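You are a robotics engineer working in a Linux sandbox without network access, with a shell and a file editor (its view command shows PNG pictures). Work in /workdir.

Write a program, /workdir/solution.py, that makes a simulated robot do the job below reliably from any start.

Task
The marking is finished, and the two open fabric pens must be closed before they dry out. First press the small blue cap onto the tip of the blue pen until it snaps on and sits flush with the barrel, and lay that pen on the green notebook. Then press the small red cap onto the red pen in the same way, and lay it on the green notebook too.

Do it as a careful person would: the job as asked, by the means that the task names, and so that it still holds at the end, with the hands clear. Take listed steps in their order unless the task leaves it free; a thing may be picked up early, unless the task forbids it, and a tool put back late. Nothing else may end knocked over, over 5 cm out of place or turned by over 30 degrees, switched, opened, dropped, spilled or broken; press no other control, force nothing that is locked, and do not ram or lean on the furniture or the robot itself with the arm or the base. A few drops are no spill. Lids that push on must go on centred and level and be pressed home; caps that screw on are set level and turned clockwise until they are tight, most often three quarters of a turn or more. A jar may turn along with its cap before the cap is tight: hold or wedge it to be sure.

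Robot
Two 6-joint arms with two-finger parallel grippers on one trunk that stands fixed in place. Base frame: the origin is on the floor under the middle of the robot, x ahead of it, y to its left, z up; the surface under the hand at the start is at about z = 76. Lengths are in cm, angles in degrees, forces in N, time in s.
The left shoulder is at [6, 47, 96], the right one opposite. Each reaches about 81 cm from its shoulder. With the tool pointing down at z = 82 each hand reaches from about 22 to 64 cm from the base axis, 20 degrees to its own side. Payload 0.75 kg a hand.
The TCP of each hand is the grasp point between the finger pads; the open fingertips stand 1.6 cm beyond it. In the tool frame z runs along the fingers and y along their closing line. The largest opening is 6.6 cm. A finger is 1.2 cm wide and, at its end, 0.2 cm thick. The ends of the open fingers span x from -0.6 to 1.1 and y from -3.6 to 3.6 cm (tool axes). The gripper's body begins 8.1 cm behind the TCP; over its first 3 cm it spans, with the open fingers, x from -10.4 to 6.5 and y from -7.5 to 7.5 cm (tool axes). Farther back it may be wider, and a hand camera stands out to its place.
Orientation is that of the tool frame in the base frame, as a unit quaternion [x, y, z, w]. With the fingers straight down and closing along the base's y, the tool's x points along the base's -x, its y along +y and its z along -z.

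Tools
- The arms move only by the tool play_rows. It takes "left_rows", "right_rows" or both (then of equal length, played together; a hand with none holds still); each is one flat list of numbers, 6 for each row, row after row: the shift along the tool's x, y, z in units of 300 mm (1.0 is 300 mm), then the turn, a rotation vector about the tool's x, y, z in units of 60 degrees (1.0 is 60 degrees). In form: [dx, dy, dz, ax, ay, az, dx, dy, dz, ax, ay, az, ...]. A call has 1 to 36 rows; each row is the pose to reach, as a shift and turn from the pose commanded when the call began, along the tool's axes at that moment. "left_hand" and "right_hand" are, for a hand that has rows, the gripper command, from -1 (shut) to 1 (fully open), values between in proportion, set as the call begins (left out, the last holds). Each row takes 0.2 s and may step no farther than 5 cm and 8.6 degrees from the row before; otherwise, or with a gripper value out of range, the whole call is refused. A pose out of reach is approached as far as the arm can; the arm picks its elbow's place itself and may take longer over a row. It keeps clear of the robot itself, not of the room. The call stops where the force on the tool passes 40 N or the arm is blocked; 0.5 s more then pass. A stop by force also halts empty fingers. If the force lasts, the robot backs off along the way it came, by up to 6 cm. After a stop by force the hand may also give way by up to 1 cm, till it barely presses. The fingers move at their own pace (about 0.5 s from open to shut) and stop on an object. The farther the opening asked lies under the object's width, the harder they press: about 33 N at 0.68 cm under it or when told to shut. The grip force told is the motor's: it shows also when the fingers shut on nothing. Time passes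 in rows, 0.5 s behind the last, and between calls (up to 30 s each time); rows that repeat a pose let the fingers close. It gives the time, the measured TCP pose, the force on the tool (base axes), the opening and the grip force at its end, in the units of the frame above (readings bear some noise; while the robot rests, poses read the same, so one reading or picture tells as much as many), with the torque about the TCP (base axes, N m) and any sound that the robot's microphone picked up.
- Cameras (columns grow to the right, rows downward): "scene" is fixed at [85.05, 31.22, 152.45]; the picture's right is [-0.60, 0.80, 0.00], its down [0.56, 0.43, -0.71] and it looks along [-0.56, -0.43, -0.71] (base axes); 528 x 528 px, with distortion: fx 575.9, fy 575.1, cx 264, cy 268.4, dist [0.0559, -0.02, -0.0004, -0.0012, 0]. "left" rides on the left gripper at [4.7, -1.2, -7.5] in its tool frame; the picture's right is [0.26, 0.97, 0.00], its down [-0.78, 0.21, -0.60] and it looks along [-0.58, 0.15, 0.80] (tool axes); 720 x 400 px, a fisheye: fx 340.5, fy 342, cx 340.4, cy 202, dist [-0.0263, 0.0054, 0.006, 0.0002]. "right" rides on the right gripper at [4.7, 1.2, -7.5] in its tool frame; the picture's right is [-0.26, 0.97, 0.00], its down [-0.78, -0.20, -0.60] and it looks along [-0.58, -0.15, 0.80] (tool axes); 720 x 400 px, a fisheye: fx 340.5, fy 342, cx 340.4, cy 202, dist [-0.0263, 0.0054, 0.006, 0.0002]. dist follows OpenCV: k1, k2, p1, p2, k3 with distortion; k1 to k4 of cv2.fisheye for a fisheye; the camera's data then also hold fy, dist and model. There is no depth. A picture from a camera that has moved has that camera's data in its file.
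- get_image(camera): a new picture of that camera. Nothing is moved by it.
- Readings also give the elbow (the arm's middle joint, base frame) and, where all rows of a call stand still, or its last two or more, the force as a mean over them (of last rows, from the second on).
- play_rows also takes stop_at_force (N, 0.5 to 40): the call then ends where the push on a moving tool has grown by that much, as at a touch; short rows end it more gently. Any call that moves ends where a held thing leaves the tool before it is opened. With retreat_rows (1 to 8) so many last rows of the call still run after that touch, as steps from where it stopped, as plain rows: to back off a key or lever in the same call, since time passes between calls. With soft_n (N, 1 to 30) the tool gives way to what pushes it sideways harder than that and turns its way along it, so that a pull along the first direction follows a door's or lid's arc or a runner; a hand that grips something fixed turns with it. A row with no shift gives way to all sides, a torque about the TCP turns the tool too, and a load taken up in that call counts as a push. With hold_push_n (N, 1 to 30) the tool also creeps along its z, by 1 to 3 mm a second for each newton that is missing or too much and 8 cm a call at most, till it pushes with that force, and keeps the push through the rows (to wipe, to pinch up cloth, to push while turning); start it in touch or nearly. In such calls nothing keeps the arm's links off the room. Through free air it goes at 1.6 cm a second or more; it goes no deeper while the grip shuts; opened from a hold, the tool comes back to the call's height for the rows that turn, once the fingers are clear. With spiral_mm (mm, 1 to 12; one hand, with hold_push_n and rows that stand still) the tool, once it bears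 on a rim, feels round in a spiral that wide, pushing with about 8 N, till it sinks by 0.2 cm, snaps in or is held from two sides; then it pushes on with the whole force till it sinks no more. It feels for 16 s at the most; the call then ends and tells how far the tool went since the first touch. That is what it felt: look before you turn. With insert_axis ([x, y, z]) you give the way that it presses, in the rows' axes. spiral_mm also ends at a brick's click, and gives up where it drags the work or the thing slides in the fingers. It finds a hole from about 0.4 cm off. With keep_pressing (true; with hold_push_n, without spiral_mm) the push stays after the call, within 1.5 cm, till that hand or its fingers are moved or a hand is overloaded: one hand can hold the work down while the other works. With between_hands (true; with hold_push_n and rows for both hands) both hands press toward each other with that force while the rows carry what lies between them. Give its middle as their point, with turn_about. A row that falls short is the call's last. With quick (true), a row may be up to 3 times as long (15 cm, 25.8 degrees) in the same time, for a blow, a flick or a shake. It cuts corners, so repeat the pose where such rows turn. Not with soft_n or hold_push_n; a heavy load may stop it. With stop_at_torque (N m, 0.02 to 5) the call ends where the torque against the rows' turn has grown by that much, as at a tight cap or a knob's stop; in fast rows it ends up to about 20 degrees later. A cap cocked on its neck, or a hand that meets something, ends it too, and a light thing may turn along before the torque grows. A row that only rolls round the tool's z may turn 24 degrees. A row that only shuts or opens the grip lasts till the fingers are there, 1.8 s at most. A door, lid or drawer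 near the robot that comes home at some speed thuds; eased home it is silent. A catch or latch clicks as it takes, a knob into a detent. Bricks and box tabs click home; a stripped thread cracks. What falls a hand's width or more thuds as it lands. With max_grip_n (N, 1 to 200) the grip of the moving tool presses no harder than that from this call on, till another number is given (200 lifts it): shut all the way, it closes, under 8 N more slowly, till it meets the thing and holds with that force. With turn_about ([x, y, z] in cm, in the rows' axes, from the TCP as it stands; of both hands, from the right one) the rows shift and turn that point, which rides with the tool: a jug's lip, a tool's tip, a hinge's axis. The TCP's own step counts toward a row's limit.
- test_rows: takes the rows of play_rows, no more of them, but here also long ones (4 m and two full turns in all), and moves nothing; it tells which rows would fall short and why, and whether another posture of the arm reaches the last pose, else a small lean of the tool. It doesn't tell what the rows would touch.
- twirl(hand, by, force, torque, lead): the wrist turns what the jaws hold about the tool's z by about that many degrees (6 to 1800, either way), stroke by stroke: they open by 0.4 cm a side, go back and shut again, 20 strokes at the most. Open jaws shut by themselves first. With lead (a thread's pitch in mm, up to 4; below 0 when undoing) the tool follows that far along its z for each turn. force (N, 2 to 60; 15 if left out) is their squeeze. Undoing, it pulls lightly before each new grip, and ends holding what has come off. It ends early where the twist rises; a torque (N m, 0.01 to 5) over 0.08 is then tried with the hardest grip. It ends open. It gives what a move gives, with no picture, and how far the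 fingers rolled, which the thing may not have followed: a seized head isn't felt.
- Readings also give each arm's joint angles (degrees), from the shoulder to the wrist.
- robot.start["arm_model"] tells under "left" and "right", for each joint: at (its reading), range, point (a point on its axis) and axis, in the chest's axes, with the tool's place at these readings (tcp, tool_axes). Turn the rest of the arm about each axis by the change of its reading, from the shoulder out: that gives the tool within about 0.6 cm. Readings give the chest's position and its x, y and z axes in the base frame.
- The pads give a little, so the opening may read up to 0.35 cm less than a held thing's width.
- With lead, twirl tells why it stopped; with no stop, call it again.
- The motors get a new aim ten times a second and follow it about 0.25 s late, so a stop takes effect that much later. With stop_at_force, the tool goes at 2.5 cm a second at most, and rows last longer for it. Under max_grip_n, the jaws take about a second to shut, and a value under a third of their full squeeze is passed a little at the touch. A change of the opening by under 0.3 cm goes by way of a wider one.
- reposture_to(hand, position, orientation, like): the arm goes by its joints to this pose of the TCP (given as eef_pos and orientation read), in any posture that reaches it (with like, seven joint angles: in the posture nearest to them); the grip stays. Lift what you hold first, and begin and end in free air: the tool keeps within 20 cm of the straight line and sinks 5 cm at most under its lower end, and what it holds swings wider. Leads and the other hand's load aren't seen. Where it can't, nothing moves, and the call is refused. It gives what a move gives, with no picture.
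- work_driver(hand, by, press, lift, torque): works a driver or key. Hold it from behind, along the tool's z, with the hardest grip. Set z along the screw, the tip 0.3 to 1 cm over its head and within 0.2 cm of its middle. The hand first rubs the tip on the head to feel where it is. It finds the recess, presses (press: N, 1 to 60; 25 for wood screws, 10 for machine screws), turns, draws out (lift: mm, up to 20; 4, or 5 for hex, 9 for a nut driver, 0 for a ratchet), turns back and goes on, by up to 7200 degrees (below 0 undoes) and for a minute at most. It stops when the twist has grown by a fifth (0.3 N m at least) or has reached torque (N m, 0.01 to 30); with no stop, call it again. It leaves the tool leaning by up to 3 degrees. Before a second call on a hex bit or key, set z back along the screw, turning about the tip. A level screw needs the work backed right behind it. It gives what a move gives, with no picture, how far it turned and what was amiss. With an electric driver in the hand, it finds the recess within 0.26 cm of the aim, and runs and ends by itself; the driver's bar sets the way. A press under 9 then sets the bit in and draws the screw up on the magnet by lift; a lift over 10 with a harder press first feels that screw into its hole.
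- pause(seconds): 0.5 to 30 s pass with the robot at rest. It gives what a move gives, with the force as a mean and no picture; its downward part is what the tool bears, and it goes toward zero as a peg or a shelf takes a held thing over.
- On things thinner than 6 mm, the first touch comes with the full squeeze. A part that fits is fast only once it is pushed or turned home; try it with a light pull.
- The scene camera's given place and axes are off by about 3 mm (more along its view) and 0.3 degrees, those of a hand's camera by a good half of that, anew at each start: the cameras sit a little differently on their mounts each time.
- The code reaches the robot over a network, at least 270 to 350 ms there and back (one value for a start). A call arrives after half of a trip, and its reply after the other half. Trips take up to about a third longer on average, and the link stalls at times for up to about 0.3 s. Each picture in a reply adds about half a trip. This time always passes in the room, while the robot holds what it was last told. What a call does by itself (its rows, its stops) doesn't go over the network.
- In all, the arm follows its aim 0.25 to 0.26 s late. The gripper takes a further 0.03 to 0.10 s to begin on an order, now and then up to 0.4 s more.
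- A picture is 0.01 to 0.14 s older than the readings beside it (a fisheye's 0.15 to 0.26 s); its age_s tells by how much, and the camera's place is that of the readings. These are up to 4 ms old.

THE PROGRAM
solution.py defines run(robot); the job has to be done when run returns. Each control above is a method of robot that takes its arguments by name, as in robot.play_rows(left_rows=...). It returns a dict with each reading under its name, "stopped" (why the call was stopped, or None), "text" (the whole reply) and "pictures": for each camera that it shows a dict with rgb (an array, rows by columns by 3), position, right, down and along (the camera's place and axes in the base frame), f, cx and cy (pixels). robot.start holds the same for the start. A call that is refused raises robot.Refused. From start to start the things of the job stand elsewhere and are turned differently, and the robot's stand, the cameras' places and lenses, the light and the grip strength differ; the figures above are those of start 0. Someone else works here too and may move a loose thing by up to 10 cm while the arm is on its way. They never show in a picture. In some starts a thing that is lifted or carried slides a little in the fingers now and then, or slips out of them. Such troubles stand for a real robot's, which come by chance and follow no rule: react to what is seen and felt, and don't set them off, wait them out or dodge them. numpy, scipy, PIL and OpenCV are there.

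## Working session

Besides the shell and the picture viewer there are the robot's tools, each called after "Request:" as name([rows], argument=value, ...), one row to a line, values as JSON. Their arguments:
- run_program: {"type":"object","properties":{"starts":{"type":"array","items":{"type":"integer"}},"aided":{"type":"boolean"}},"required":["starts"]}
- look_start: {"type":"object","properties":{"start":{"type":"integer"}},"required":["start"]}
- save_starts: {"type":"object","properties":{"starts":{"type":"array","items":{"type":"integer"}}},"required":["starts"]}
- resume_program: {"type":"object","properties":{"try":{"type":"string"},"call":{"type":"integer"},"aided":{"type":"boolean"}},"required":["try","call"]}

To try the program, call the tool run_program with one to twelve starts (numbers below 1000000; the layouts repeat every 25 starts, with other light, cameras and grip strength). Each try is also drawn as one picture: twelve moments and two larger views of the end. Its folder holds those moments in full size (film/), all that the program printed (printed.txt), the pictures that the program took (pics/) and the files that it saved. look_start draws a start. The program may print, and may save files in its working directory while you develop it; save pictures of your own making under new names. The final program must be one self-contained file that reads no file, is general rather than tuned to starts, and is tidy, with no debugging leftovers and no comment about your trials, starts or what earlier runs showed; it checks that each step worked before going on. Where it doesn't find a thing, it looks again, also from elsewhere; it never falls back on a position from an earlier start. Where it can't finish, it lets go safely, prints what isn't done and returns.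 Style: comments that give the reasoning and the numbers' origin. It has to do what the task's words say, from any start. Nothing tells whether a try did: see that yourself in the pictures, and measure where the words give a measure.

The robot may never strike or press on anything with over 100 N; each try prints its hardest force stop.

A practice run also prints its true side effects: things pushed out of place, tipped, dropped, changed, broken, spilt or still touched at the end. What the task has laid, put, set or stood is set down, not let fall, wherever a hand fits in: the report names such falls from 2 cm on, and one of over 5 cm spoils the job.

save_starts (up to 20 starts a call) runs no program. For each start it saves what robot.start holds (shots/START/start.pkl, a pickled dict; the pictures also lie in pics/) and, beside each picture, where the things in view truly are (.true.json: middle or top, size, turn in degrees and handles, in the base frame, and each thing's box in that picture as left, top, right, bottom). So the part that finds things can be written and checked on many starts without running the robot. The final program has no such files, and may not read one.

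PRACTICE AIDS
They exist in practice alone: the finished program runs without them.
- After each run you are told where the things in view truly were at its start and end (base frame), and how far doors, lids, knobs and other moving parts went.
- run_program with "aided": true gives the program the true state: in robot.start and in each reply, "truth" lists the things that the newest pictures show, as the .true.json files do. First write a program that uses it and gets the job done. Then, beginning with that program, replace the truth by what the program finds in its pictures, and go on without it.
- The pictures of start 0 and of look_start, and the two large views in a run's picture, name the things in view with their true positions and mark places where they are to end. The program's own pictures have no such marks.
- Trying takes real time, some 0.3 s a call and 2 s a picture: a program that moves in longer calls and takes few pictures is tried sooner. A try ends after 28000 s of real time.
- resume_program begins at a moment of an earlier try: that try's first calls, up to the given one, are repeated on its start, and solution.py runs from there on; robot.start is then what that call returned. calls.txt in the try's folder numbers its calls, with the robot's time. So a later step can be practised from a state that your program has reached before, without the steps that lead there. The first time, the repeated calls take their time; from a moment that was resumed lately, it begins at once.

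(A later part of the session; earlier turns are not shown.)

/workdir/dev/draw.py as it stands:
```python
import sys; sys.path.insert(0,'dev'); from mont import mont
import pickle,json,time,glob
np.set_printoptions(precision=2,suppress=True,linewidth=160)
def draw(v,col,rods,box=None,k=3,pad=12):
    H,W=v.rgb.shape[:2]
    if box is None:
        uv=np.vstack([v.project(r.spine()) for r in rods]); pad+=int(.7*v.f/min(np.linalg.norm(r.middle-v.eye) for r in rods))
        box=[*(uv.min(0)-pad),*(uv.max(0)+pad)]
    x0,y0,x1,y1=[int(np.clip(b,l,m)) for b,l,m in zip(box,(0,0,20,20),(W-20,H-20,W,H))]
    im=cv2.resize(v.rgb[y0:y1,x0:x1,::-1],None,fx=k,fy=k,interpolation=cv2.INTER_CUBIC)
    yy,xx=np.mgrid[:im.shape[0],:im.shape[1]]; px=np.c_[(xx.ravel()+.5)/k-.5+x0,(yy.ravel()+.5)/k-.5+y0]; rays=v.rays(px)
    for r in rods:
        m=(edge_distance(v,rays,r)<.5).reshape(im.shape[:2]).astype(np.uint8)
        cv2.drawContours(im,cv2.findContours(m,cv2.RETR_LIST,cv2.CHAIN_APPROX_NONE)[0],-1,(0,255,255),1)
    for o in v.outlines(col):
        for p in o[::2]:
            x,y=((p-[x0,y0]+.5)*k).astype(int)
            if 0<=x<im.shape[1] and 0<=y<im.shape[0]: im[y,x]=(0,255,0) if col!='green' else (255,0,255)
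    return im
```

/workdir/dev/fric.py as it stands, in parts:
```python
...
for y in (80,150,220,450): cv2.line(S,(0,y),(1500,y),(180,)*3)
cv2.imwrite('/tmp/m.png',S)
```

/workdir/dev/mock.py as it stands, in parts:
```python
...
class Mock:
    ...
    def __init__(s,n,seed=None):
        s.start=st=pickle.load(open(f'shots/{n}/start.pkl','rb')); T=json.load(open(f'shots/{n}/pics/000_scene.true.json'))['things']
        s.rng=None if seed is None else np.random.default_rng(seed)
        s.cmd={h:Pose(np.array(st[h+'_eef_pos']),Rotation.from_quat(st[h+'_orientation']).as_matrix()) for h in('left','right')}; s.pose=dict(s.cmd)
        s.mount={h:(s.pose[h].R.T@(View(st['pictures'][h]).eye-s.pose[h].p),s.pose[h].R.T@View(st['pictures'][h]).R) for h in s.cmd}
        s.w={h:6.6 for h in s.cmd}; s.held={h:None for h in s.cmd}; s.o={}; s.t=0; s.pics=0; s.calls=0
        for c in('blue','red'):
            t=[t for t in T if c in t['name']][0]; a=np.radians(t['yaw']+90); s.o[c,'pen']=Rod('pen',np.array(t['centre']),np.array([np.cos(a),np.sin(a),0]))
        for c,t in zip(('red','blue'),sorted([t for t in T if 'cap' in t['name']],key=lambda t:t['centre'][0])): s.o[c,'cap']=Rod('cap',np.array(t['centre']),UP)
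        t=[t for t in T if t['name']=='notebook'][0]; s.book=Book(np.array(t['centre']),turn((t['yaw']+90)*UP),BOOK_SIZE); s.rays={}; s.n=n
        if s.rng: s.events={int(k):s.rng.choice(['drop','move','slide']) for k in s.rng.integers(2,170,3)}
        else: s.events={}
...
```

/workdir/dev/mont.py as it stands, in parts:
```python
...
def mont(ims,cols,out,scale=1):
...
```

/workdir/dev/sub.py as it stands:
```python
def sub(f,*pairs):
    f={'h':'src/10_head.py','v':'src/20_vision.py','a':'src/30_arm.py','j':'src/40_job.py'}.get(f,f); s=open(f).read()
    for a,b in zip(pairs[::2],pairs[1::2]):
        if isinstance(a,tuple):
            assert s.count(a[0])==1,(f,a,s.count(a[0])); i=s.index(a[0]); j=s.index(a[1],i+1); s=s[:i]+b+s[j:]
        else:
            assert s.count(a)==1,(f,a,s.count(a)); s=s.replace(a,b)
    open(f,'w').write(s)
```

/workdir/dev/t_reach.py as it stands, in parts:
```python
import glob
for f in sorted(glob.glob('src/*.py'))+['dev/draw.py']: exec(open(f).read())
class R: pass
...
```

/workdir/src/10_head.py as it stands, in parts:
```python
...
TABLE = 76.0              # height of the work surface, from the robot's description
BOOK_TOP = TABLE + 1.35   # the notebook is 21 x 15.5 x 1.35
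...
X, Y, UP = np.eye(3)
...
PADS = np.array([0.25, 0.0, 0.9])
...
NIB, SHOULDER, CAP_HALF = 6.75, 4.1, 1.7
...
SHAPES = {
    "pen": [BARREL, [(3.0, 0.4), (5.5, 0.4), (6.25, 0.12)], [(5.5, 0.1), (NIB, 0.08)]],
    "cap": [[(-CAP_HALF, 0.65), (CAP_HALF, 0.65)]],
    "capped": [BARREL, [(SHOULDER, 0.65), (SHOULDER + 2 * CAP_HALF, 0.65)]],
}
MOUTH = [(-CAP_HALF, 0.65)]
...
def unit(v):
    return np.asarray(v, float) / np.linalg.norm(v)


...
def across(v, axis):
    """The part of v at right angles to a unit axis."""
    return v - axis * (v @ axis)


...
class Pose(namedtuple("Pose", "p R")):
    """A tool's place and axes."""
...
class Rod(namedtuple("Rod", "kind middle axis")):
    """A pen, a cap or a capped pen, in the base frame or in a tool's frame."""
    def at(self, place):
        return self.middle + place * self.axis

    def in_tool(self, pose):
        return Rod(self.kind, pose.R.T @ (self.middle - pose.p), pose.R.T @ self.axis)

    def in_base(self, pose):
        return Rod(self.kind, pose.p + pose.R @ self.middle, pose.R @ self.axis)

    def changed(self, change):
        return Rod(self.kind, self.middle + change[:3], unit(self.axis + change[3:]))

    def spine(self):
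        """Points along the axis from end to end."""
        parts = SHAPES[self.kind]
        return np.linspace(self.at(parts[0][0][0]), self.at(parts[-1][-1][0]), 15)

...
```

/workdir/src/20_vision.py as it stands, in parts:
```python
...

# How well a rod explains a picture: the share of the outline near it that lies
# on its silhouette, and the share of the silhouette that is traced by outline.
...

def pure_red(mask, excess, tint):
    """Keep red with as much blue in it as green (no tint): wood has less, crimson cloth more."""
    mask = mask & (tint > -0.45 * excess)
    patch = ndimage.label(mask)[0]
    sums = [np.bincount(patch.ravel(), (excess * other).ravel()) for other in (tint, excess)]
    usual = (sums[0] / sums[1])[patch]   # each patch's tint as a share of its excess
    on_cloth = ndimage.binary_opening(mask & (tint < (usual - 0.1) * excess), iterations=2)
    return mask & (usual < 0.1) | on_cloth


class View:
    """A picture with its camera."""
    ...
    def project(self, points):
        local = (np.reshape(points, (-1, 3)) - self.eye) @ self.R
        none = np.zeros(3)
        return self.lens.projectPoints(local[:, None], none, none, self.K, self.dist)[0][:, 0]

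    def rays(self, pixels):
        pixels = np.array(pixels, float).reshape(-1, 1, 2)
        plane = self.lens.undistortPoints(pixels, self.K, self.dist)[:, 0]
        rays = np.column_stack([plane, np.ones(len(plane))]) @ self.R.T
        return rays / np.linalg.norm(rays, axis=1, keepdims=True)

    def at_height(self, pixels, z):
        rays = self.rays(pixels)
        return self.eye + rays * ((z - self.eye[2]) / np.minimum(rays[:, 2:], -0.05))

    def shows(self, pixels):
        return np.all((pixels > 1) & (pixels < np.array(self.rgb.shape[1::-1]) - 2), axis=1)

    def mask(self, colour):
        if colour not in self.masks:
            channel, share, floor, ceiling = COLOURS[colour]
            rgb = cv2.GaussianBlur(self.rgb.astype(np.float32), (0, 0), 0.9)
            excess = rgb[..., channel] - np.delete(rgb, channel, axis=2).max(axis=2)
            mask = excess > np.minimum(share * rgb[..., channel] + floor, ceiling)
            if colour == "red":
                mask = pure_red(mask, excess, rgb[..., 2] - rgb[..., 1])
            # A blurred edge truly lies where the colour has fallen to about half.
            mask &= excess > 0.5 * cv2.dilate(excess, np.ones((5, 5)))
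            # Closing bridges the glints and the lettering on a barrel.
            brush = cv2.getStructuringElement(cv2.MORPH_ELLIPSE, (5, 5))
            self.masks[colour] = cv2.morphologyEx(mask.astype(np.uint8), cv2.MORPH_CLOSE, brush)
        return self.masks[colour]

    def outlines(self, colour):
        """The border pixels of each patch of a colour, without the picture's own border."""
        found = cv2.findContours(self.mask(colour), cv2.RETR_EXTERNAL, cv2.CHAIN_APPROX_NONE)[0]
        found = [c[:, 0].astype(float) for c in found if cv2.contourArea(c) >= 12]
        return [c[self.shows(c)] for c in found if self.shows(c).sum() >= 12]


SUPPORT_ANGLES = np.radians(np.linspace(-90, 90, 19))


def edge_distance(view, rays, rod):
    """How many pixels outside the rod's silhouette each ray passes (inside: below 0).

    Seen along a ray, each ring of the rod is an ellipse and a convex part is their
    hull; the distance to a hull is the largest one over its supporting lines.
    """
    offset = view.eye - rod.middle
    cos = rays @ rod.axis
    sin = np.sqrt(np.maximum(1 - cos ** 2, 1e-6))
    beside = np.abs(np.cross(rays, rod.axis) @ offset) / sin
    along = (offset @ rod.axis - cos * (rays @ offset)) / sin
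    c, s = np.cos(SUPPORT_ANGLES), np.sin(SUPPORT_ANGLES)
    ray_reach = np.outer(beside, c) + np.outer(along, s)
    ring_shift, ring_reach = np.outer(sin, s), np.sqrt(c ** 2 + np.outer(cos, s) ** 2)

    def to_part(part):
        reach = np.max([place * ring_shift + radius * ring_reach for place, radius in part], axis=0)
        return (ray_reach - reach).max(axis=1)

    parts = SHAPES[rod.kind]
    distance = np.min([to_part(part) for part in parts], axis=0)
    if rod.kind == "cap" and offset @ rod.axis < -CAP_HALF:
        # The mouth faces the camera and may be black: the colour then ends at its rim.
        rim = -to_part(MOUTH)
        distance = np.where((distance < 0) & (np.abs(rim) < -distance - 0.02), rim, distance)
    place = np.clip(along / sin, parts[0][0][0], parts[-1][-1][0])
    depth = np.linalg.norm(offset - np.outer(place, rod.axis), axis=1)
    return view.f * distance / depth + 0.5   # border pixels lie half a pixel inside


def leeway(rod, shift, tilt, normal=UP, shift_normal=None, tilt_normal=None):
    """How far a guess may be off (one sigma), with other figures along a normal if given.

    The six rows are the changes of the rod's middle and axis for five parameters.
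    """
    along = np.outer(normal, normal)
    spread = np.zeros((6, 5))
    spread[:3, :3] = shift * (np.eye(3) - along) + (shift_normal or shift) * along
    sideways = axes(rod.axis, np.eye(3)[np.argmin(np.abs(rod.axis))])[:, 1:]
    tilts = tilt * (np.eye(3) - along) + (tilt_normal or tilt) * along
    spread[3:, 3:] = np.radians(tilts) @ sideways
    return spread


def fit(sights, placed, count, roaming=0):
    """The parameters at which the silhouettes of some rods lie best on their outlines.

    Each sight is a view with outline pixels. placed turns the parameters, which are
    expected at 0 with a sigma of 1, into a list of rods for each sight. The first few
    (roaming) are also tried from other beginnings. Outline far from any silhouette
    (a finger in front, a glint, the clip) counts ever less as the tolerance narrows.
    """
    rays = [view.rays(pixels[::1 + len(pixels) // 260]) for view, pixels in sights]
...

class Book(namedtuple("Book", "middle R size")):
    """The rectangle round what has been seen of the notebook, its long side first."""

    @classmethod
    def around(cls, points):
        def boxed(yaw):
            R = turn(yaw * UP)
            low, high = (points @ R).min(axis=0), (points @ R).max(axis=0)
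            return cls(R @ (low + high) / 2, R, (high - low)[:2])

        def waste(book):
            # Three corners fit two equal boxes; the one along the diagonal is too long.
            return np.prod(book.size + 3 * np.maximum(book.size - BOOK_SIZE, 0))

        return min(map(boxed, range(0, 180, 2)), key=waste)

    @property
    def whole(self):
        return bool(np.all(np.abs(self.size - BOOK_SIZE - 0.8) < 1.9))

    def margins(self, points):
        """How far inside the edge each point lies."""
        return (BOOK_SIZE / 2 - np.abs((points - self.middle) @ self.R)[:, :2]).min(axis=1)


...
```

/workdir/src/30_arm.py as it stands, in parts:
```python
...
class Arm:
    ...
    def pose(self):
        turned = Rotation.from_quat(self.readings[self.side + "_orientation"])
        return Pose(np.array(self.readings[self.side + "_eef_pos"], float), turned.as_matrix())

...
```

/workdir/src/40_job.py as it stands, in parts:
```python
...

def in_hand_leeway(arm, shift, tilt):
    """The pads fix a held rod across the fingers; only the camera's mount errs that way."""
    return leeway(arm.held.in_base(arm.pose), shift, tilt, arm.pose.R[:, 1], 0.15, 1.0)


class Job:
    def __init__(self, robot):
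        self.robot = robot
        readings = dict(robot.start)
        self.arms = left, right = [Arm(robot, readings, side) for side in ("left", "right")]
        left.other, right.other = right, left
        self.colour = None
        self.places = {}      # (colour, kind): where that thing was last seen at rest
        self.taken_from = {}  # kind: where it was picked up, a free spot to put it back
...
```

```bash
cd /workdir && cut -c1-330 runs/008_start0/printed.txt | head -80; cat > dev/fits.py <<'E'
"""python3 dev/fits.py run [call numbers...]: overlay the logged fits"""
import glob,sys
for f in ('src/10_head.py','src/20_vision.py','dev/draw.py'): exec(open(f).read())
d=glob.glob(f'runs/{int(sys.argv[1]):03d}_*')[0]; L=pickle.load(open(d+'/log.pkl','rb')); want=list(map(int,sys.argv[2:]))
calls={e[1]:e[3] for e in L if e[0]=='call'}; ims={}
for e in L:
    if e[0]!='fit': continue
    for n,rods in zip(e[1],e[3]):
        if want and n not in want: continue
        (c,pic),=calls[n]['pictures'].items(); v=View(pic); rods=[Rod(*r[1:]) for r in rods]
        uv=np.vstack([v.project(r.spine()) for r in rods]); cx=int(np.clip(np.median(uv[v.shows(uv),0]) if v.shows(uv).any() else 360,80,640))
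        im=draw(v,e[4],rods,(cx-80,0,cx+80,400),k=2 if len(want)<=5 and want else 1.5); cv2.putText(im,f'{n}{c[0]}',(4,20),0,.7,(255,255,255),2); ims[n]=im
mont(list(ims.values()),min(7,len(ims)),'/tmp/m.png')
E
python3 dev/fits.py 8 $(grep -E "locate" runs/008_start0/printed.txt | cut -d' ' -f1 | uniq | head -6) $(grep sight_pen runs/008_start0/printed.txt | awk '{print $1-1,$1}' | head -4)
```

```text
0 0s resting_rods view0 blue pen [37.  0. 96.] 65 -> [pen[42.12 13.77 76.62][ 0.04  1.   -0.  ]] 
0 0s resting_rods view0 blue cap [42.12 13.77 76.62] 65 -> [cap[37.82 -7.09 77.68][0.01 0.   1.  ]] 
0 0s resting_rods view0 red pen [37.82 -7.09 77.68] 65 -> [pen[34.14 13.78 76.66][ 0.03  1.   -0.01]] 
0 0s resting_rods view0 red cap [37.82 -7.09 77.68] 65 -> [cap[31.89 -7.02 77.75][0.01 0.02 1.  ]] 
      TRUE [('blue fa', [41.3, 13.7, 76.5], -3.0, 90), ('red fab', [33.3, 13.7, 76.5], -3.0, 90), ('pen cap', [37.0, -7.0, 77.7], -90.0, 0), ('pen cap', [31.0, -7.0, 77.7], -90.0, 0)]
1 0s find_book  -> None [ 52.56 -14.32  76.85] [21.26 15.13]
      TRUE [('blue fa', [41.3, 13.7, 76.5], -3.0, 90), ('red fab', [33.3, 13.7, 76.5], -3.0, 90), ('pen cap', [37.0, -7.0, 77.7], -90.0, 0), ('pen cap', [31.0, -7.0, 77.7], -90.0, 0)]
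3 4s resting_rods view3 blue pen [42.12 13.77 76.62] 14 -> [pen[41.19 13.01 76.36][ 0.04  1.   -0.04]] 
4 7s settle left P[41.28 15.15 79.68]z[ 0.  0. -1.]x[-0.04 -1.    0.  ] -> None  at [41.41 15.08 79.64] lead [-0.13  0.07 -0.66]
      TRUE [('blue fa', [41.3, 13.7, 76.5], -3.0, 90), ('red fab', [33.3, 13.7, 76.5], -3.0, 90), ('pen cap', [37.0, -7.0, 77.7], -90.0, 0), ('pen cap', [31.0, -7.0, 77.7], -90.0, 0)]
5 7s locate view5 blue pen[41.19 13.01 76.36][ 0.04  1.   -0.04]  -> pen[41.1  13.09 76.4 ][ 0.05  1.   -0.01] a0.99 t1.00 
6 10s settle left P[41.21 15.24 79.28]z[ 0.  0. -1.]x[-0.05 -1.    0.  ] -> None  at [41.22 15.11 79.33] lead [-0.15  0.2  -0.71]
13 17s lower left 76.28 -> True  at [41.31 15.06 77.68] lead [-0.15  0.2  -0.71]
14 19s grip left pen[41.1  13.09 76.4 ][ 0.05  1.   -0.01] -> None  held pen[1.96 0.   1.32][-1.    0.   -0.01] w0.9
      TRUE [('blue fa', [36.4, 21.0, 82.9], -134.0, 92), ('red fab', [33.3, 13.7, 76.5], -3.0, 90), ('pen cap', [37.0, -7.0, 77.7], -90.0, 0), ('pen cap', [31.0, -7.0, 77.7], -90.0, 0)]
18 28s resting_rods view18 blue cap [37.82 -7.09 77.68] 14 -> [cap[37.09 -6.81 77.96][-0.06 -0.02  1.  ]] 
19 31s settle right P[37.2  -6.63 82.06]z[ 0.  0. -1.]x[-0.61 -0.79  0.  ] -> None  at [37.31 -6.31 82.13] lead [-0.11 -0.32 -0.77]
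      TRUE [('blue fa', [36.3, 21.0, 82.9], -134.0, 92), ('red fab', [33.3, 13.7, 76.5], -3.0, 90), ('pen cap', [37.0, -7.0, 77.7], -90.0, 0), ('pen cap', [31.0, -7.0, 77.7], -90.0, 0)]
20 31s locate view20 blue cap[37.09 -6.81 77.96][-0.06 -0.02  1.  ]  -> cap[37.05 -6.77 77.83][-0.06 -0.01  1.  ] a1.00 t1.28 
22 36s settle right P[37.16 -6.59 79.43]z[ 0.  0. -1.]x[-0.61 -0.79  0.  ] -> None  at [37.21 -6.59 79.46] lead [-0.1  -0.09 -0.57]
23 37s grip right cap[37.05 -6.77 77.83][-0.06 -0.01  1.  ] -> None  held cap[0.22 0.   1.45][ 0.05  0.   -1.  ] w1.15
      TRUE [('blue fa', [36.3, 21.1, 83.0], -134.0, 93), ('red fab', [33.3, 13.7, 76.5], -3.0, 90), ('pen cap', [36.7, -7.6, 83.5], -89.0, 3), ('pen cap', [31.0, -7.0, 77.7], -90.0, 0)]
25 39s locate view25 blue cap[36.69 -7.29 83.51][-0.01 -0.    1.  ]  -> cap[36.73 -7.35 83.38][0.   0.02 1.  ] a0.80 t1.01 
25 39s locate view25 blue cap[36.69 -7.29 83.51][-0.01 -0.    1.  ]  -> cap[36.74 -7.34 83.35][0.   0.02 1.  ] a0.81 t1.02 
25 39s regard  right -> view25  held cap[ 0.23 -0.07  1.58][ 0.03  0.01 -1.  ] w1.15
      TRUE [('blue fa', [36.4, 21.1, 83.0], -134.0, 92), ('red fab', [33.3, 13.7, 76.5], -3.0, 90), ('pen cap', [35.9, -13.0, 103.0], -92.0, 4), ('pen cap', [31.0, -7.0, 77.7], -90.0, 0)]
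27 42s locate view27 blue pen[36.01 21.   82.66][ 0.76 -0.65 -0.01]  -> pen[36.34 20.88 82.48][ 0.75 -0.66  0.04] a0.78 t0.79 
27 42s locate view27 blue pen[36.01 21.   82.66][ 0.76 -0.65 -0.01]  -> pen[36.46 20.82 82.31][ 0.75 -0.66  0.04] a0.78 t0.80 
27 42s regard  left -> view27  held pen[1.63 0.13 1.49][-1.   -0.01 -0.05] w0.9
      TRUE [('blue fa', [35.9, -12.5, 90.8], -97.0, 5), ('red fab', [33.3, 13.7, 76.5], -3.0, 90), ('pen cap', [36.1, -12.8, 101.8], -89.0, 3), ('pen cap', [31.0, -7.0, 77.7], -90.0, 0)]
      TRUE [('blue fa', [35.9, -12.5, 90.7], -97.0, 5), ('red fab', [33.3, 13.7, 76.5], -3.0, 90), ('pen cap', [36.1, -12.8, 101.8], -89.0, 3), ('pen cap', [31.0, -7.0, 77.7], -90.0, 0)]
31 48s sight_pen  left right [0. 0. 0. 0. 0. 0.] RAISED Setback('pen and cap could not be made out together')
Trying again: pen and cap could not be made out together.
      TRUE [('blue fa', [28.1, 17.1, 90.4], -146.0, 92), ('red fab', [33.3, 13.7, 76.5], -3.0, 90), ('pen cap', [29.6, -30.0, 96.2], -103.0, 2), ('pen cap', [31.0, -7.0, 77.7], -90.0, 0)]
35 57s locate view35 blue cap[ 29.83 -30.08  96.17][-0.02 -0.    1.  ]  -> cap[ 29.87 -30.04  96.01][-0.01  0.    1.  ] a0.91 t1.11 
35 57s locate view35 blue cap[ 29.83 -30.08  96.17][-0.02 -0.    1.  ]  -> cap[ 29.89 -30.03  95.97][-0.01  0.    1.  ] a0.91 t1.12 
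35 57s regard  right -> view35  held cap[ 0.17 -0.06  1.74][ 0.02  0.01 -1.  ] w1.15
      TRUE [('blue fa', [28.2, 17.1, 90.5], -146.0, 92), ('red fab', [33.3, 13.7, 76.5], -3.0, 90), ('pen cap', [35.7, -13.5, 104.8], -89.0, 2), ('pen cap', [31.0, -7.0, 77.7], -90.0, 0)]
37 59s locate view37 blue pen[28.13 16.81 89.91][ 0.58 -0.81  0.05]  -> pen[28.23 16.81 89.76][ 0.58 -0.81  0.06] a0.78 t0.80 
37 59s locate view37 blue pen[28.13 16.81 89.91][ 0.58 -0.81  0.05]  -> pen[28.28 16.77 89.7 ][ 0.58 -0.81  0.06] a0.78 t0.81 
37 59s regard  left -> view37  held pen[1.56 0.21 1.64][-1.   -0.02 -0.06] w0.9
      TRUE [('blue fa', [35.8, -12.5, 90.4], -99.0, 3), ('red fab', [33.3, 13.7, 76.5], -3.0, 90), ('pen cap', [35.9, -13.1, 103.0], -89.0, 2), ('pen cap', [31.0, -7.0, 77.7], -90.0, 0)]
      TRUE [('blue fa', [35.8, -12.5, 90.4], -99.0, 3), ('red fab', [33.3, 13.7, 76.5], -3.0, 90), ('pen cap', [35.9, -13.1, 103.0], -89.0, 2), ('pen cap', [31.0, -7.0, 77.7], -90.0, 0)]
41 66s sight_pen  left right [0. 0. 0. 0. 0. 0.] -> [pen[ 36.19 -12.53  91.71][-0.02 -0.03  1.  ], [-0.19  0.42  0.51  0.01 -0.08 -0.  ]]  held pen[1.47 0.24 2.37][-0.99 -0.02 -0.12] w0.9 cap[ 0.26 -0.    1.59][ 0.04  0.   -1.  ] w1.15 OFF [ 0.1  -0.02  0.  ] gap 2.84 ang [0.47 0.18 0.01]
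43 72s settle right P[ 36.13 -12.63 102.74]z[-0.  0. -1.]x[-0.66 -0.75 -0.  ] -> None  at [ 36.12 -12.7  102.75] lead [-0.02 -0.17  0.13]
      TRUE [('blue fa', [35.9, -12.6, 90.5], -99.0, 3), ('red fab', [33.3, 13.7, 76.5], -3.0, 90), ('pen cap', [35.9, -13.1, 101.1], -89.0, 2), ('pen cap', [31.0, -7.0, 77.7], -90.0, 0)]
      TRUE [('blue fa', [35.9, -12.6, 90.5], -99.0, 3), ('red fab', [33.3, 13.7, 76.5], -3.0, 90), ('pen cap', [35.9, -13.1, 101.1], -89.0, 2), ('pen cap', [31.0, -7.0, 77.7], -90.0, 0)]
45 72s sight_pen  left right [-0.19  0.42  0.51  0.01 -0.08 -0.  ] RAISED Setback('pen and cap could not be made out together')
Trying again: pen and cap could not be made out together.
      TRUE [('blue fa', [28.1, 17.3, 90.3], -143.0, 89), ('red fab', [33.3, 13.7, 76.5], -3.0, 90), ('pen cap', [29.7, -30.0, 96.3], -103.0, 2), ('pen cap', [31.0, -7.0, 77.7], -90.0, 0)]
49 80s locate view49 blue cap[ 29.81 -30.04  96.21][-0.02 -0.02  1.  ]  -> cap[ 29.91 -30.01  96.06][-0.01  0.    1.  ] a0.90 t1.10 
49 80s locate view49 blue cap[ 29.81 -30.04  96.21][-0.02 -0.02  1.  ]  -> cap[ 29.92 -30.    96.03][-0.01  0.    1.  ] a0.90 t1.11 
49 80s regard  right -> view49  held cap[ 0.16 -0.04  1.74][ 0.02  0.01 -1.  ] w1.15
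      TRUE [('blue fa', [28.1, 17.3, 90.3], -143.0, 89), ('red fab', [33.3, 13.7, 76.5], -3.0, 90), ('pen cap', [35.7, -13.5, 104.8], -89.0, 2), ('pen cap', [31.0, -7.0, 77.7], -90.0, 0)]
51 83s locate view51 blue pen[28.33 16.85 89.04][ 0.57 -0.81  0.12]  -> pen[28.28 16.9  89.33][ 0.57 -0.81  0.13] a0.80 t0.81 
51 83s locate view51 blue pen[28.33 16.85 89.04][ 0.57 -0.81  0.12]  -> pen[28.19 16.98 89.45][ 0.57 -0.81  0.14] a0.79 t0.79 
51 83s regard  left -> view51  held pen[1.54 0.22 2.08][-0.99 -0.02 -0.13] w0.9
      TRUE [('blue fa', [35.8, -11.9, 90.6], -99.0, 7), ('red fab', [33.3, 13.7, 76.5], -3.0, 90), ('pen cap', [36.0, -13.0, 103.5], -89.0, 2), ('pen cap', [31.0, -7.0, 77.7], -90.0, 0)]
      TRUE [('blue fa', [35.8, -11.9, 90.6], -99.0, 7), ('red fab', [33.3, 13.7, 76.5], -3.0, 90), ('pen cap', [36.0, -13.0, 103.5], -89.0, 2), ('pen cap', [31.0, -7.0, 77.7], -90.0, 0)]
55 89s sight_pen  left right [0. 0. 0. 0. 0. 0.] -> [pen[ 36.18 -11.96  91.4 ][ 0.04 -0.08  1.  ], [-0.05  0.62 -0.01  0.09 -0.13 -0.  ]]  held pen[1.21 0.36 2.89][-0.98 -0.04 -0.2 ] w0.9 cap[ 0.27 -0.    1.64][ 0.02 -0.   -1.  ] w1.15 OFF [-0.49  0.04  0.03] gap 3.57 ang [-3.14  3.24  0.23]
58 97s settle right P[ 36.88 -12.62 102.44]z[-0.06  0.06 -1.  ]x[-0.65 -0.76 -0.01] -> None  at [ 36.88 -12.65 102.34] lead [ 0.03 -0.12 -0.44]
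      TRUE [('blue fa', [35.8, -12.1, 90.6], -99.0, 7), ('red fab', [33.3, 13.7, 76.5], -3.0, 90), ('pen cap', [36.6, -12.9, 100.8], -85.0, 7), ('pen cap', [31.0, -7.0, 77.7], -90.0, 0)]
      TRUE [('blue fa', [35.8, -12.1, 90.6], -99.0, 7), ('red fab', [33.3, 13.7, 76.5], -3.0, 90), ('pen cap', [36.6, -13.0, 100.8], -85.0, 7), ('pen cap', [31.0, -7.0, 77.7], -90.0, 0)]
60 97s sight_pen  left right [-0.05  0.62 -0.01  0.09 -0.13 -0.  ] -> [pen[ 36.26 -12.02  90.73][ 0.03 -0.09  1.  ], [ 0.01  0.6  -0.77  0.09 -0.16  0.  ]]  held pen[1.19 0.41 3.06][-0.97 -0.04 -0.22] w0.9 cap[ 0.22 -0.03  1.73][ 0.02 -0.01 -1.  ] w1.15 OFF [0.06 0.16 0.01] gap 1.46 ang [ 0.53  0.02 -0.02]
63 106s settle right P[ 36.76 -12.75 101.67]z[-0.04  0.06 -1.  ]x[-0.65 -0.76 -0.02] -> None  at [ 36.76 -12.81 101.67] lead [-0.05 -0.15 -0.08]
      TRUE [('blue fa', [35.8, -12.1, 90.6], -99.0, 7), ('red fab', [33.3, 13.7, 76.5], -3.0, 90), ('pen cap', [36.4, -13.1, 100.0], -86.0, 6), ('pen cap', [31.0, -7.0, 77.7], -90.0, 0)]
      TRUE [('blue fa', [35.8, -12.1, 90.6], -99.0, 7), ('red fab', [33.3, 13.7, 76.5], -3.0, 90), ('pen cap', [36.4, -13.1, 100.0], -86.0, 6), ('pen cap', [31.0, -7.0, 77.7], -90.0, 0)]
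65 106s sight_pen  left right [ 0.01  0.6  -0.77  0.09 -0.16  0.  ] -> [pen[ 36.26 -12.03  90.44][ 0.01 -0.08  1.  ], [-0.27  0.86 -1.19  0.07 -0.16  0.  ]]  held pen[0.99 0.46 3.33][-0.97 -0.04 -0.23] w0.9 cap[ 0.29 -0.02  1.82][ 0.02 -0.01 -1.  ] w1.15 OFF [ 0.08 -0.13 -0.01] gap 0.99 ang [ 1.38  0.09 -0.03]
   !! 79 ['heard: snap']
81 123s press  left right pen[ 36.26 -12.03  90.44][ 0.01 -0.08  1.  ] -> None 
      TRUE [('blue fa', [35.4, 1.2, 93.7], -91.0, 18), ('red fab', [33.3, 13.7, 76.5], -3.0, 90), ('pen cap', [36.9, 2.2, 99.2], -77.0, 18), ('pen cap', [31.0, -7.0, 77.7], -90.0, 0)]
86 131s locate view86 blue capped[36.98 -0.24 94.81][0.11 0.32 0.94]  -> capped[37.36 -0.34 95.51][0.16 0.29 0.95] a0.56 t0.78 
86 131s locate view86 blue capped[36.98 -0.24 94.81][0.11 0.32 0.94]  -> capped[37.74 -0.59 95.86][0.15 0.29 0.94] a0.60 t0.79 
86 131s regard  left -> view86  held capped[0.24 0.48 3.6 ][-0.98 -0.02 -0.18] w0.9
      TRUE [('blue fa', [35.3, 1.3, 93.8], -91.0, 18), ('red fab', [33.3, 13.7, 76.5], -3.0, 90), ('pen cap', [36.9, 2.3, 99.3], -77.0, 18), ('pen cap', [31.0, -7.0, 77.7], -90.0, 0)]
89 138s locate view89 blue capped[37.36 -0.34 95.51][0.16 0.29 0.95]  -> capped[34.43  0.32 96.05][0.22 0.25 0.94] a0.66 t0.23 
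90 140s hand_over  left 20 RAISED Setback('the right hand does not see the pen held out to it')
Trying again: the right hand does not see the pen held out to it.
      TRUE [('blue fa', [35.2, 1.4, 94.1], -91.0, 19), ('red fab', [33.3, 13.7, 76.5], -3.0, 90), ('pen cap', [36.7, 2.4, 99.5], -77.0, 19), ('pen cap', [31.0, -7.0, 77.7], -90.0, 0)]
94 147s locate view94 blue capped[37.21 -0.16 95.88][0.15 0.3  0.94]  -> capped[37.37 -0.23 96.12][0.16 0.29 0.94] a0.61 t0.81 
```

View /tmp/m.png

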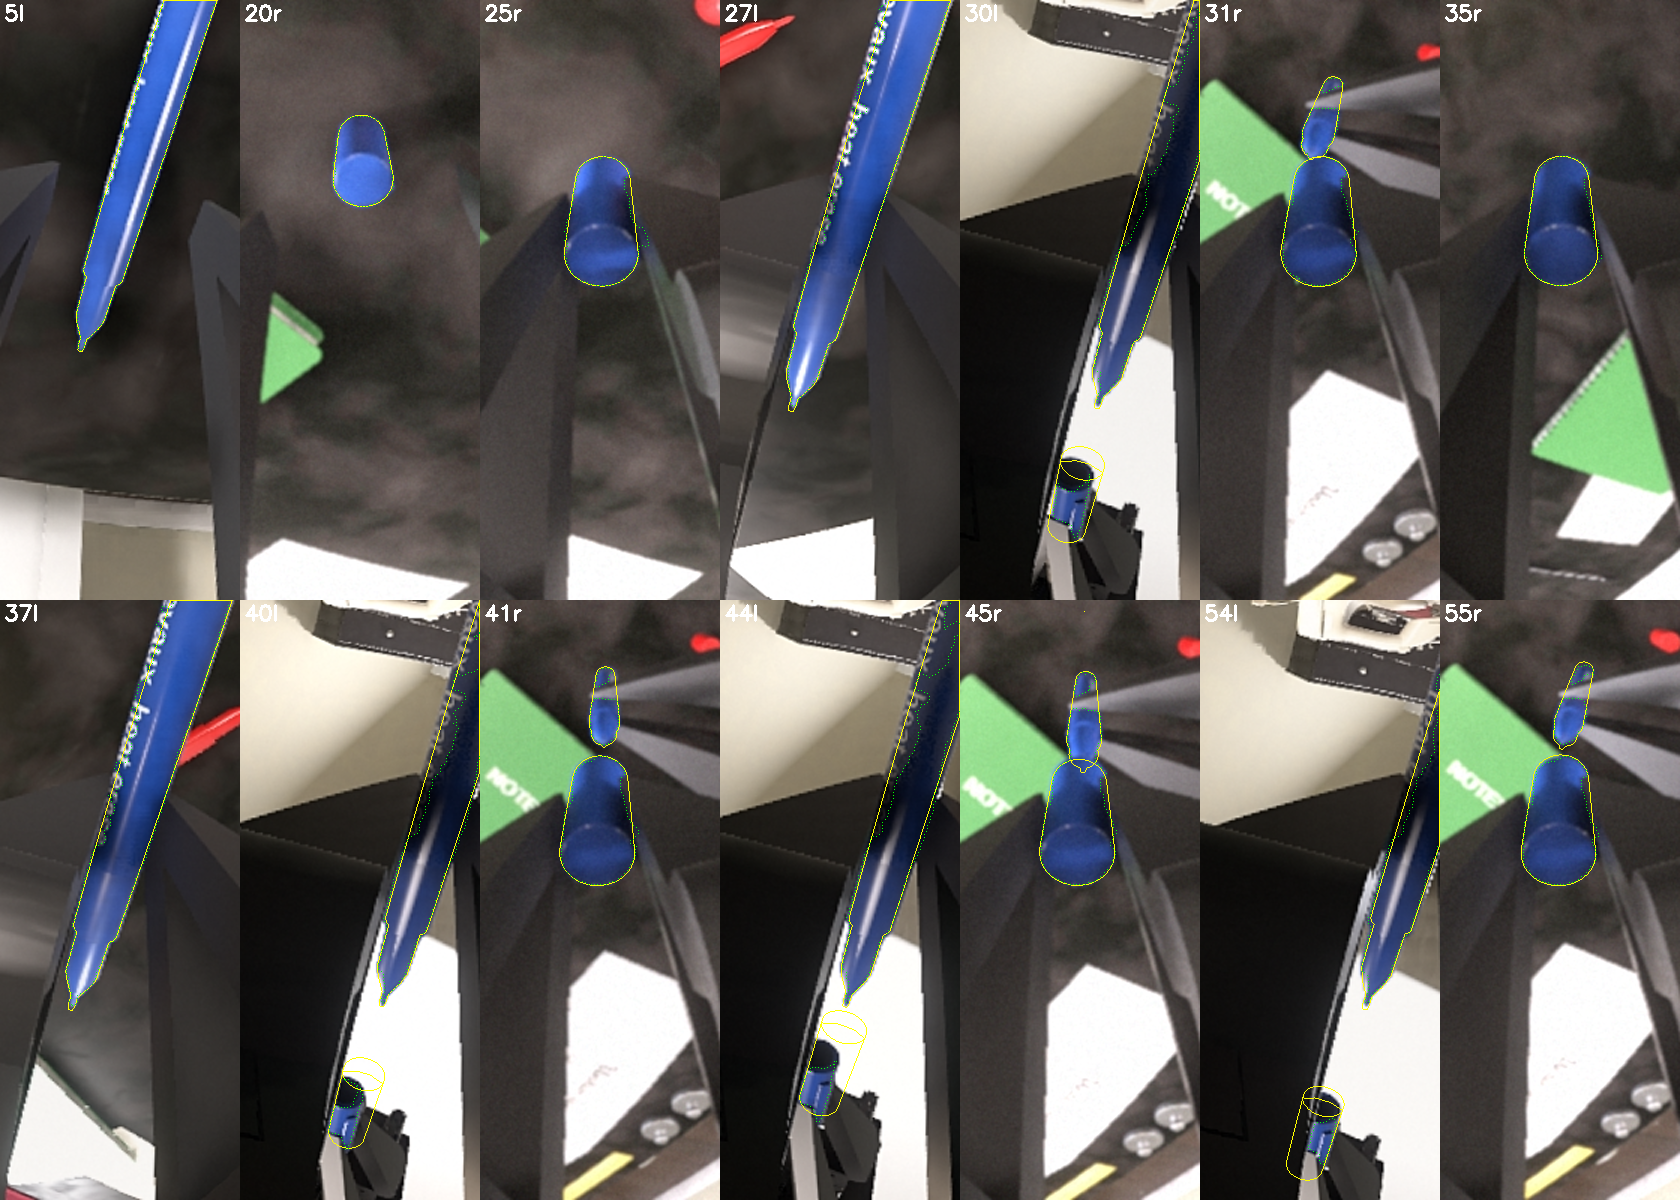

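```bash
cd /workdir && cp src/20_vision.py dev/vision_outline.py && python3 - <<'E'
exec(open('dev/sub.py').read())
sub('v',('# How well a rod explains','def pure_red'),'''# How well a rod explains a picture: the share of the colour near it that lies inside
# its silhouette, the share of the silhouette that has that colour, and the fit's cost.
Match = namedtuple("Match", "rod agrees filled cost")


''',
('    def shows(self','    def mask('),'',
('    def outlines(','def leeway('),'''    def outlines(self, colour):
        """The border pixels of each patch of a colour."""
        found = cv2.findContours(self.mask(colour), cv2.RETR_EXTERNAL, cv2.CHAIN_APPROX_NONE)[0]
        return [outline[:, 0] for outline in found if cv2.contourArea(outline) >= 12]


SUPPORT_ANGLES = np.radians(np.linspace(-90, 90, 13))


def clearance(eye, rays, rod, parts=None):
    """By how many cm each ray misses the rod, or some parts of it (a hit: below 0).

    Seen along a ray, each ring of the rod is an ellipse and a convex part is their
    hull; the distance to a hull is the largest one over its supporting lines.
    """
    offset = eye - rod.middle
    cos = rays @ rod.axis
    sin = np.sqrt(np.maximum(1 - cos ** 2, 1e-6))
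    beside = np.abs(rays @ np.cross(rod.axis, offset)) / sin
    along = (offset @ rod.axis - cos * (rays @ offset)) / sin
    c, s = np.cos(SUPPORT_ANGLES)[:, None], np.sin(SUPPORT_ANGLES)[:, None]
    ray_reach = c * beside + s * along
    ring_shift, ring_reach = s * sin, np.sqrt(c ** 2 + (s * cos) ** 2)

    def to_part(part):
        reach = np.max([place * ring_shift + radius * ring_reach for place, radius in part], axis=0)
        return (ray_reach - reach).max(axis=0)

    return np.min([to_part(part) for part in parts or SHAPES[rod.kind]], axis=0)


class Evidence:
    """What the pixels within some reach of a guessed rod say about where it is."""

    # The cost of a square cm of colour left outside the silhouette, where being off the
    # guess by one sigma costs 1: clear edges then win, faint ones leave the guess alone.
    TRUST = 30

    def __init__(self, view, colour, guess, reach, hidden_by=None):
        towards = guess.spine() - view.eye
        distances = np.linalg.norm(towards, axis=1)
        self.eye, self.pixel = view.eye, distances.mean() / view.f
        # An even scatter over the pixels round the rod, some thousands in all.
        near = np.zeros(view.rgb.shape[:2], np.uint8)
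        for centre, distance in zip(view.project(guess.spine()), distances):
            radius = int((reach + 0.8) * view.f / distance)
            cv2.circle(near, np.clip(centre, -2000, 2000).astype(int).tolist(), radius, 1, -1)
        row, column = np.nonzero(near)
        share = min(1.0, (2500 if guess.kind == "cap" else 5000) / (len(row) + 1))
        chosen = (0.7549 * row + 0.5698 * column) % 1 < share   # the R2 low-discrepancy pattern
        row, column = np.append(row[chosen], 0), np.append(column[chosen], 0)   # never empty
        self.rays = view.rays(np.column_stack([column, row]))
        self.visible = np.ones(len(row), bool)
        if hidden_by:
            self.visible = clearance(self.eye, self.rays, hidden_by) > 0.05
        self.coloured = (view.mask(colour)[row, column] > 0) & self.visible
        self.green = view.mask("green")[row, column] > 0
        bright = np.clip((view.rgb[row, column].max(axis=1) - 50.0) / 60, 0, 1)
        # Two layers: the silhouette, and a cap's mouth, which shows as a black disc. Other
        # colours say less than the rod's own (fingers, glints), and dark ones least (shadow).
        self.wanted = np.array([self.coloured, ~self.coloured & (bright == 0)], float)
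        weights = np.where(self.coloured, [[1.0], [0.4]], [0.15 + 0.35 * bright, 0.25 + 0 * bright])
        self.weights = np.sqrt(weights * self.visible * self.TRUST * self.pixel ** 2 / share)

    def misfits(self, rod, blur):
        """Each pixel's weighted error, for a silhouette with an edge blurred by some cm."""
        misses = np.full(self.wanted.shape, np.inf)
        misses[0] = clearance(self.eye, self.rays, rod)
        if rod.kind == "cap" and (self.eye - rod.at(-CAP_HALF)) @ rod.axis < 0:
            misses[1] = clearance(self.eye, self.rays, rod, [MOUTH])
        # The heavier weight inside would push the edge out by about a third of the blur.
        inside = 0.5 - 0.5 * np.tanh(misses / max(blur, self.pixel) + 0.35)
        return (self.weights * (inside - self.wanted)).ravel()

    def judge(self, rod, cost=0.0):
        miss = clearance(self.eye, self.rays, rod)
        inside = np.sum(self.coloured & (miss < 0.05 + self.pixel))
        return Match(rod, inside / (1 + np.sum(self.coloured & (miss < 1))),
                     np.sum(self.coloured & (miss < 0)) / (1 + np.sum(self.visible & (miss < 0))), cost)

    def ringed_by_green(self, rod):
        """Whether the rod lies on the notebook, whose lettering and shadows are not green."""
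        ring = np.abs(clearance(self.eye, self.rays, rod) - 0.6) < 0.3
        return np.sum(self.green & ring) > 0.7 * np.sum(ring)


''',
('def fit(','class Book'),'''def fit(misfits, search=True):
    """The five parameters (each expected at 0, sigma 1) with the least misfit, and its cost."""
    def cost(x, blur):
        return np.sum(misfits(x, blur) ** 2) + x @ x

    def refine(x, blurs):
        for blur in blurs:
            misfit = misfits(x, blur)
            slope = np.array([(misfits(x + d, blur) - misfit) / 0.005 for d in 0.005 * np.eye(5)])
            # Against a sharp mask, Gauss-Newton steps come out half as long again.
            x = x - np.linalg.solve(1.6 * slope @ slope.T + np.eye(5), slope @ misfit + x)
        return x

    tries = [np.zeros(5)]
    if search:
        tries += sorted(np.random.default_rng(0).normal(size=(80, 5)), key=lambda x: cost(x, 0.25))[:2]
    best = min((refine(x, (0.25, 0.2, 0.15, 0.12, 0.1)) for x in tries), key=lambda x: cost(x, 0.1))
    best = refine(best, (0.1, 0.07, 0.07, 0.05, 0.05, 0.04, 0.04))
    return best, cost(best, 0.04)


def locate(evidence, guess, spread, search=True):
    """Find a rod within the leeway of a guess."""
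    best, cost = fit(lambda x, blur: evidence.misfits(guess.changed(spread @ x), blur), search)
    return evidence.judge(guess.changed(spread @ best), cost)


def resting_match(view, colour, kind, outline, ground=TABLE):
    """The resting rod of a kind that best explains a patch; or None."""
    points = view.at_height(outline, ground + 0.55)
    way = np.linalg.svd(points - points.mean(axis=0), full_matrices=False)[2][0]
    spans = (points - points.mean(axis=0)) @ np.column_stack([way, np.cross(way, UP)])
    length, width = np.ptp(spans, axis=0)
    middle = points.mean(axis=0) + way * (spans[:, 0].max() - length / 2)
    # Seen from aside, a standing cap covers up to 9 of the table behind it.
    if not (0.6 < width < 3.5 and (1 < length < 9 if kind == "cap" else 10 < length < 19)):
        return None
    guesses = [Rod(kind, middle, way), Rod(kind, middle, -way)]
    evidence = Evidence(view, colour, guesses[0], 1.5)
    if ground == TABLE and evidence.ringed_by_green(guesses[0]):
        return resting_match(view, colour, kind, outline, BOOK_TOP)
    if kind == "cap":
        guesses.append(Rod(kind, view.at_height(outline.mean(axis=0), ground + CAP_HALF)[0], UP))
    # Height and level are known but for the camera's own error.
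    matches = [locate(evidence, guess, leeway(guess, 1.0, 3 if guess.stands else 15, UP, 0.4, 3), False)
               for guess in guesses]
    return min(matches, key=lambda match: match.cost)


def resting_rods(view, colour, kind, near, reach):
    """The rods of a colour and kind that rest within reach of a point, the nearest first."""
    matches = [resting_match(view, colour, kind, outline) for outline in view.outlines(colour)]
    rods = [m.rod for m in matches if m and m.agrees > 0.85 and m.filled > 0.7]
    rods.sort(key=lambda rod: np.linalg.norm(rod.middle - near))
    return [rod for rod in rods if np.linalg.norm(rod.middle - near) < reach]


''')
sub('j',('def in_hand_leeway','class Job'),'''def in_hand_leeway(held, pose, slide, tilt):
    """The leeway of a held rod: it may slide along its axis and pivot between the pads.

    The other ways it is fixed, and only the camera's mount errs (0.15, under a degree).
    """
    axis, closing = pose.R @ held.axis, pose.R[:, 1]
    normal, lever = np.cross(closing, axis), (held.middle - PADS) @ held.axis
    shifts = [np.append(way, np.zeros(3)) for way in (slide * axis, 0.15 * normal, 0.15 * closing)]
    tilts = [np.radians(np.append(lever * way, way)) for way in (tilt * normal, 0.7 * closing)]
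    return np.column_stack(shifts + tilts)


def held_match(view, colour, held, pose):
    """A held rod as the hand's camera shows it, and whether it has clearly slid."""
    guess = held.in_base(pose)
    evidence = Evidence(view, colour, guess, 1.0)
    still = locate(evidence, guess, in_hand_leeway(held, pose, 0.25, 2.5), search=False)
    slid = locate(evidence, guess, in_hand_leeway(held, pose, 1.0, 12))
    # A tenth of a square cm better is more than shadows and glints bring about.
    return (slid, True) if slid.cost < still.cost - 4 else (still, False)


def paired_match(views, colour, pen, cap, offset, spread):
    """How far each hand's picture shows the other hand's rod from where it is read.

    The offset (a shift at the nib and a tilt) moves the pen in the cap's picture, and
    the cap the opposite way in the pen's. Returns it and the two matches.
    """
    lever = (cap.middle - pen.at(NIB)) @ pen.axis

    def far_rods(x):
        shift, tilt = np.split(offset + spread @ x, 2)
        return (cap.changed(-np.append(shift + lever * tilt, tilt)),
                pen.changed(np.append(shift - NIB * tilt, tilt)))

    reach = 0.5 + 2.5 * spread[0, 0]
    evidence = [Evidence(view, colour, far, reach, hidden_by=own)
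                for view, far, own in zip(views, far_rods(np.zeros(5)), (pen, cap))]
    best, _ = fit(lambda x, blur: np.concatenate([e.misfits(rod, blur) for e, rod in zip(evidence, far_rods(x))]))
    return offset + spread @ best, [e.judge(rod) for e, rod in zip(evidence, far_rods(best))]


''')
s=open('dev/draw.py').read()
s=s.replace("(edge_distance(v,rays,r)<.5).reshape(im.shape[:2]).astype(np.uint8)","((clearance(v.eye,rays,r)<0)&~((r.kind=='cap' and (v.eye-r.at(-1.7))@r.axis<0)&(clearance(v.eye,rays,r,[MOUTH])<-.02))).reshape(im.shape[:2]).astype(np.uint8)")
s+='''
def shows(v,p): return np.all((p>1)&(p<np.array(v.rgb.shape[1::-1])-2),axis=1)
def strip(v,col,rods,label,k=1.5):
    uv=np.vstack([v.project(r.spine()) for r in rods]); cx=int(np.clip(np.median(uv[shows(v,uv),0]) if shows(v,uv).any() else 360,80,640))
    im=draw(v,col,rods,(cx-80,0,cx+80,400),k=k); cv2.putText(im,label,(4,20),0,.7,(255,0,255),2); return im
def load(n):
    d=glob.glob(f'runs/{int(n):03d}_*')[0]; L=pickle.load(open(d+'/log.pkl','rb')); calls={}; last={}
    for e in L:
        if e[0]=='call': last={**last,**e[3]}; calls[e[1]]=last
    return L,calls
def posof(r,h): return Pose(np.array(r[h+'_eef_pos']),Rotation.from_quat(r[h+'_orientation']).as_matrix())
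def viewof(r): return View(list(r['pictures'].values())[0])
'''
open('dev/draw.py','w').write(s)
E
cat > /tmp/f.py <<'E'
import glob
for f in sorted(glob.glob('src/*.py'))+['dev/draw.py']: exec(open(f).read())
L,C=load(8); ims=[]
def sh(m): return f'{m.rod.middle}{m.rod.axis} a{m.agrees:.2f} f{m.filled:.2f} c{m.cost:.1f}'
for n,k in((3,'pen'),(18,'cap'),(20,'cap')):
    v=viewof(C[n]); t=time.time()
    for o in v.outlines('blue'):
        m=resting_match(v,'blue',k,o)
        if m: print(n,sh(m),time.time()-t)
hp=Rod('pen',np.array([1.96,0,1.32]),-X); hc=Rod('cap',np.array([.22,0,1.45]),unit([.05,0,-1]))
for n in (31,41,45,55,60,65):
    t=time.time(); vs=[viewof(C[n-1]),viewof(C[n])]; P=[posof(C[n],h) for h in('left','right')]
    a,s1=held_match(vs[0],'blue',hp,P[0]); b,s2=held_match(vs[1],'blue',hc,P[1]); t1=time.time()
    off,(fc,fp)=paired_match(vs,'blue',a.rod,b.rod,np.zeros(6),leeway(a.rod,.8,5))
    way=b.rod.at(-CAP_HALF)-fp.rod.at(NIB); T=[np.array(o['centre']) for o in C[n]['truth'] if 'pen' in o['name'] and o['centre'][2]>80]
    print(n,sh(a._replace(rod=a.rod.in_tool(P[0]))),s1,sh(b._replace(rod=b.rod.in_tool(P[1]))),s2,f'{t1-t:.1f}s {time.time()-t1:.1f}s')
    print('    off',off,f'{fc.agrees:.2f} {fc.filled:.2f} {fp.agrees:.2f} {fp.filled:.2f}',across(way,fp.rod.axis),f'gap {way@fp.rod.axis:.2f} true {(T[1]-T[0])[2]-8.45:.2f} ang',np.degrees(b.rod.axis-fp.rod.axis))
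    ims+=[strip(vs[0],'blue',[a.rod,fc.rod],str(n-1)),strip(vs[1],'blue',[b.rod,fp.rod],str(n))]
mont(ims,6,'/tmp/m.png')
E
python3 /tmp/f.py
```

```text
3 [41.24 12.9  76.87][ 0.04  1.   -0.03] a1.00 f0.94 c441.1 0.3768603801727295
18 [37.1  -6.8  77.89][-0.02  0.01  1.  ] a1.00 f0.96 c10.9 0.2545952796936035
20 [37.04 -6.78 77.8 ][-0.03  0.01  1.  ] a1.00 f0.95 c14.8 0.24994683265686035
31 [1.88 0.07 1.36][-1.   -0.   -0.01] a1.00 f0.70 c84.8 False [0.31 0.01 1.52][ 0.03  0.   -1.  ] a0.85 f0.91 c50.0 False 0.5s 0.3s
    off [ 0.31  0.23 -0.27 -0.02 -0.02 -0.  ] 0.99 0.34 0.99 0.76 [-0.37  0.32  0.02] gap 2.61 true 2.65 ang [0.05 3.85 0.11]
41 [1.97 0.08 1.38][-1.   -0.   -0.01] a1.00 f0.68 c85.1 False [0.28 0.02 1.5 ][ 0.05  0.   -1.  ] a0.90 f0.92 c50.7 False 0.4s 0.3s
    off [ 0.31  0.4  -0.56 -0.05  0.01  0.  ] 0.99 0.37 0.99 0.80 [-0.22 -0.17 -0.01] gap 4.46 true 4.15 ang [ 0.16 -0.31 -0.01]
45 [1.96 0.09 1.37][-1.   -0.   -0.01] a1.00 f0.68 c87.7 False [0.31 0.04 1.52][ 0.03 -0.   -1.  ] a0.85 f0.91 c42.1 False 0.8s 0.9s
    off [ 0.12  0.41 -0.44 -0.05  0.01  0.  ] 0.98 0.35 0.99 0.77 [-0.26 -0.22 -0.01] gap 2.40 true 2.15 ang [0.16 0.21 0.01]
55 [1.92 0.08 1.38][-1.   -0.   -0.01] a1.00 f0.69 c86.6 False [0.28 0.02 1.53][ 0.05  0.   -1.  ] a0.90 f0.91 c34.9 False 0.5s 0.3s
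    off [ 0.31  0.43 -0.5  -0.04  0.01  0.  ] 0.98 0.25 0.99 0.76 [-0.65  0.15  0.04] gap 4.69 true 4.45 ang [-3.76  3.06  0.23]
60 [1.95 0.12 1.38][-1.   -0.   -0.01] a1.00 f0.65 c94.1 False [0.31 0.01 1.54][ 0.03 -0.   -1.  ] a0.85 f0.88 c51.4 False 0.5s 0.4s
    off [ 0.17  0.35 -0.45 -0.05  0.01  0.  ] 0.99 0.43 0.99 0.79 [0.04 0.13 0.01] gap 1.88 true 1.75 ang [ 0.42  0.05 -0.01]
65 [1.95 0.11 1.39][-1.   -0.   -0.01] a1.00 f0.66 c102.2 False [0.4  0.03 1.61][ 0.03 -0.   -1.  ] a0.85 f0.89 c36.4 False 0.5s 0.4s
    off [ 0.05  0.37 -0.47 -0.06  0.02  0.01] 0.99 0.42 0.99 0.75 [ 0.03 -0.12 -0.01] gap 1.20 true 0.95 ang [ 0.72  0.12 -0.  ]
```

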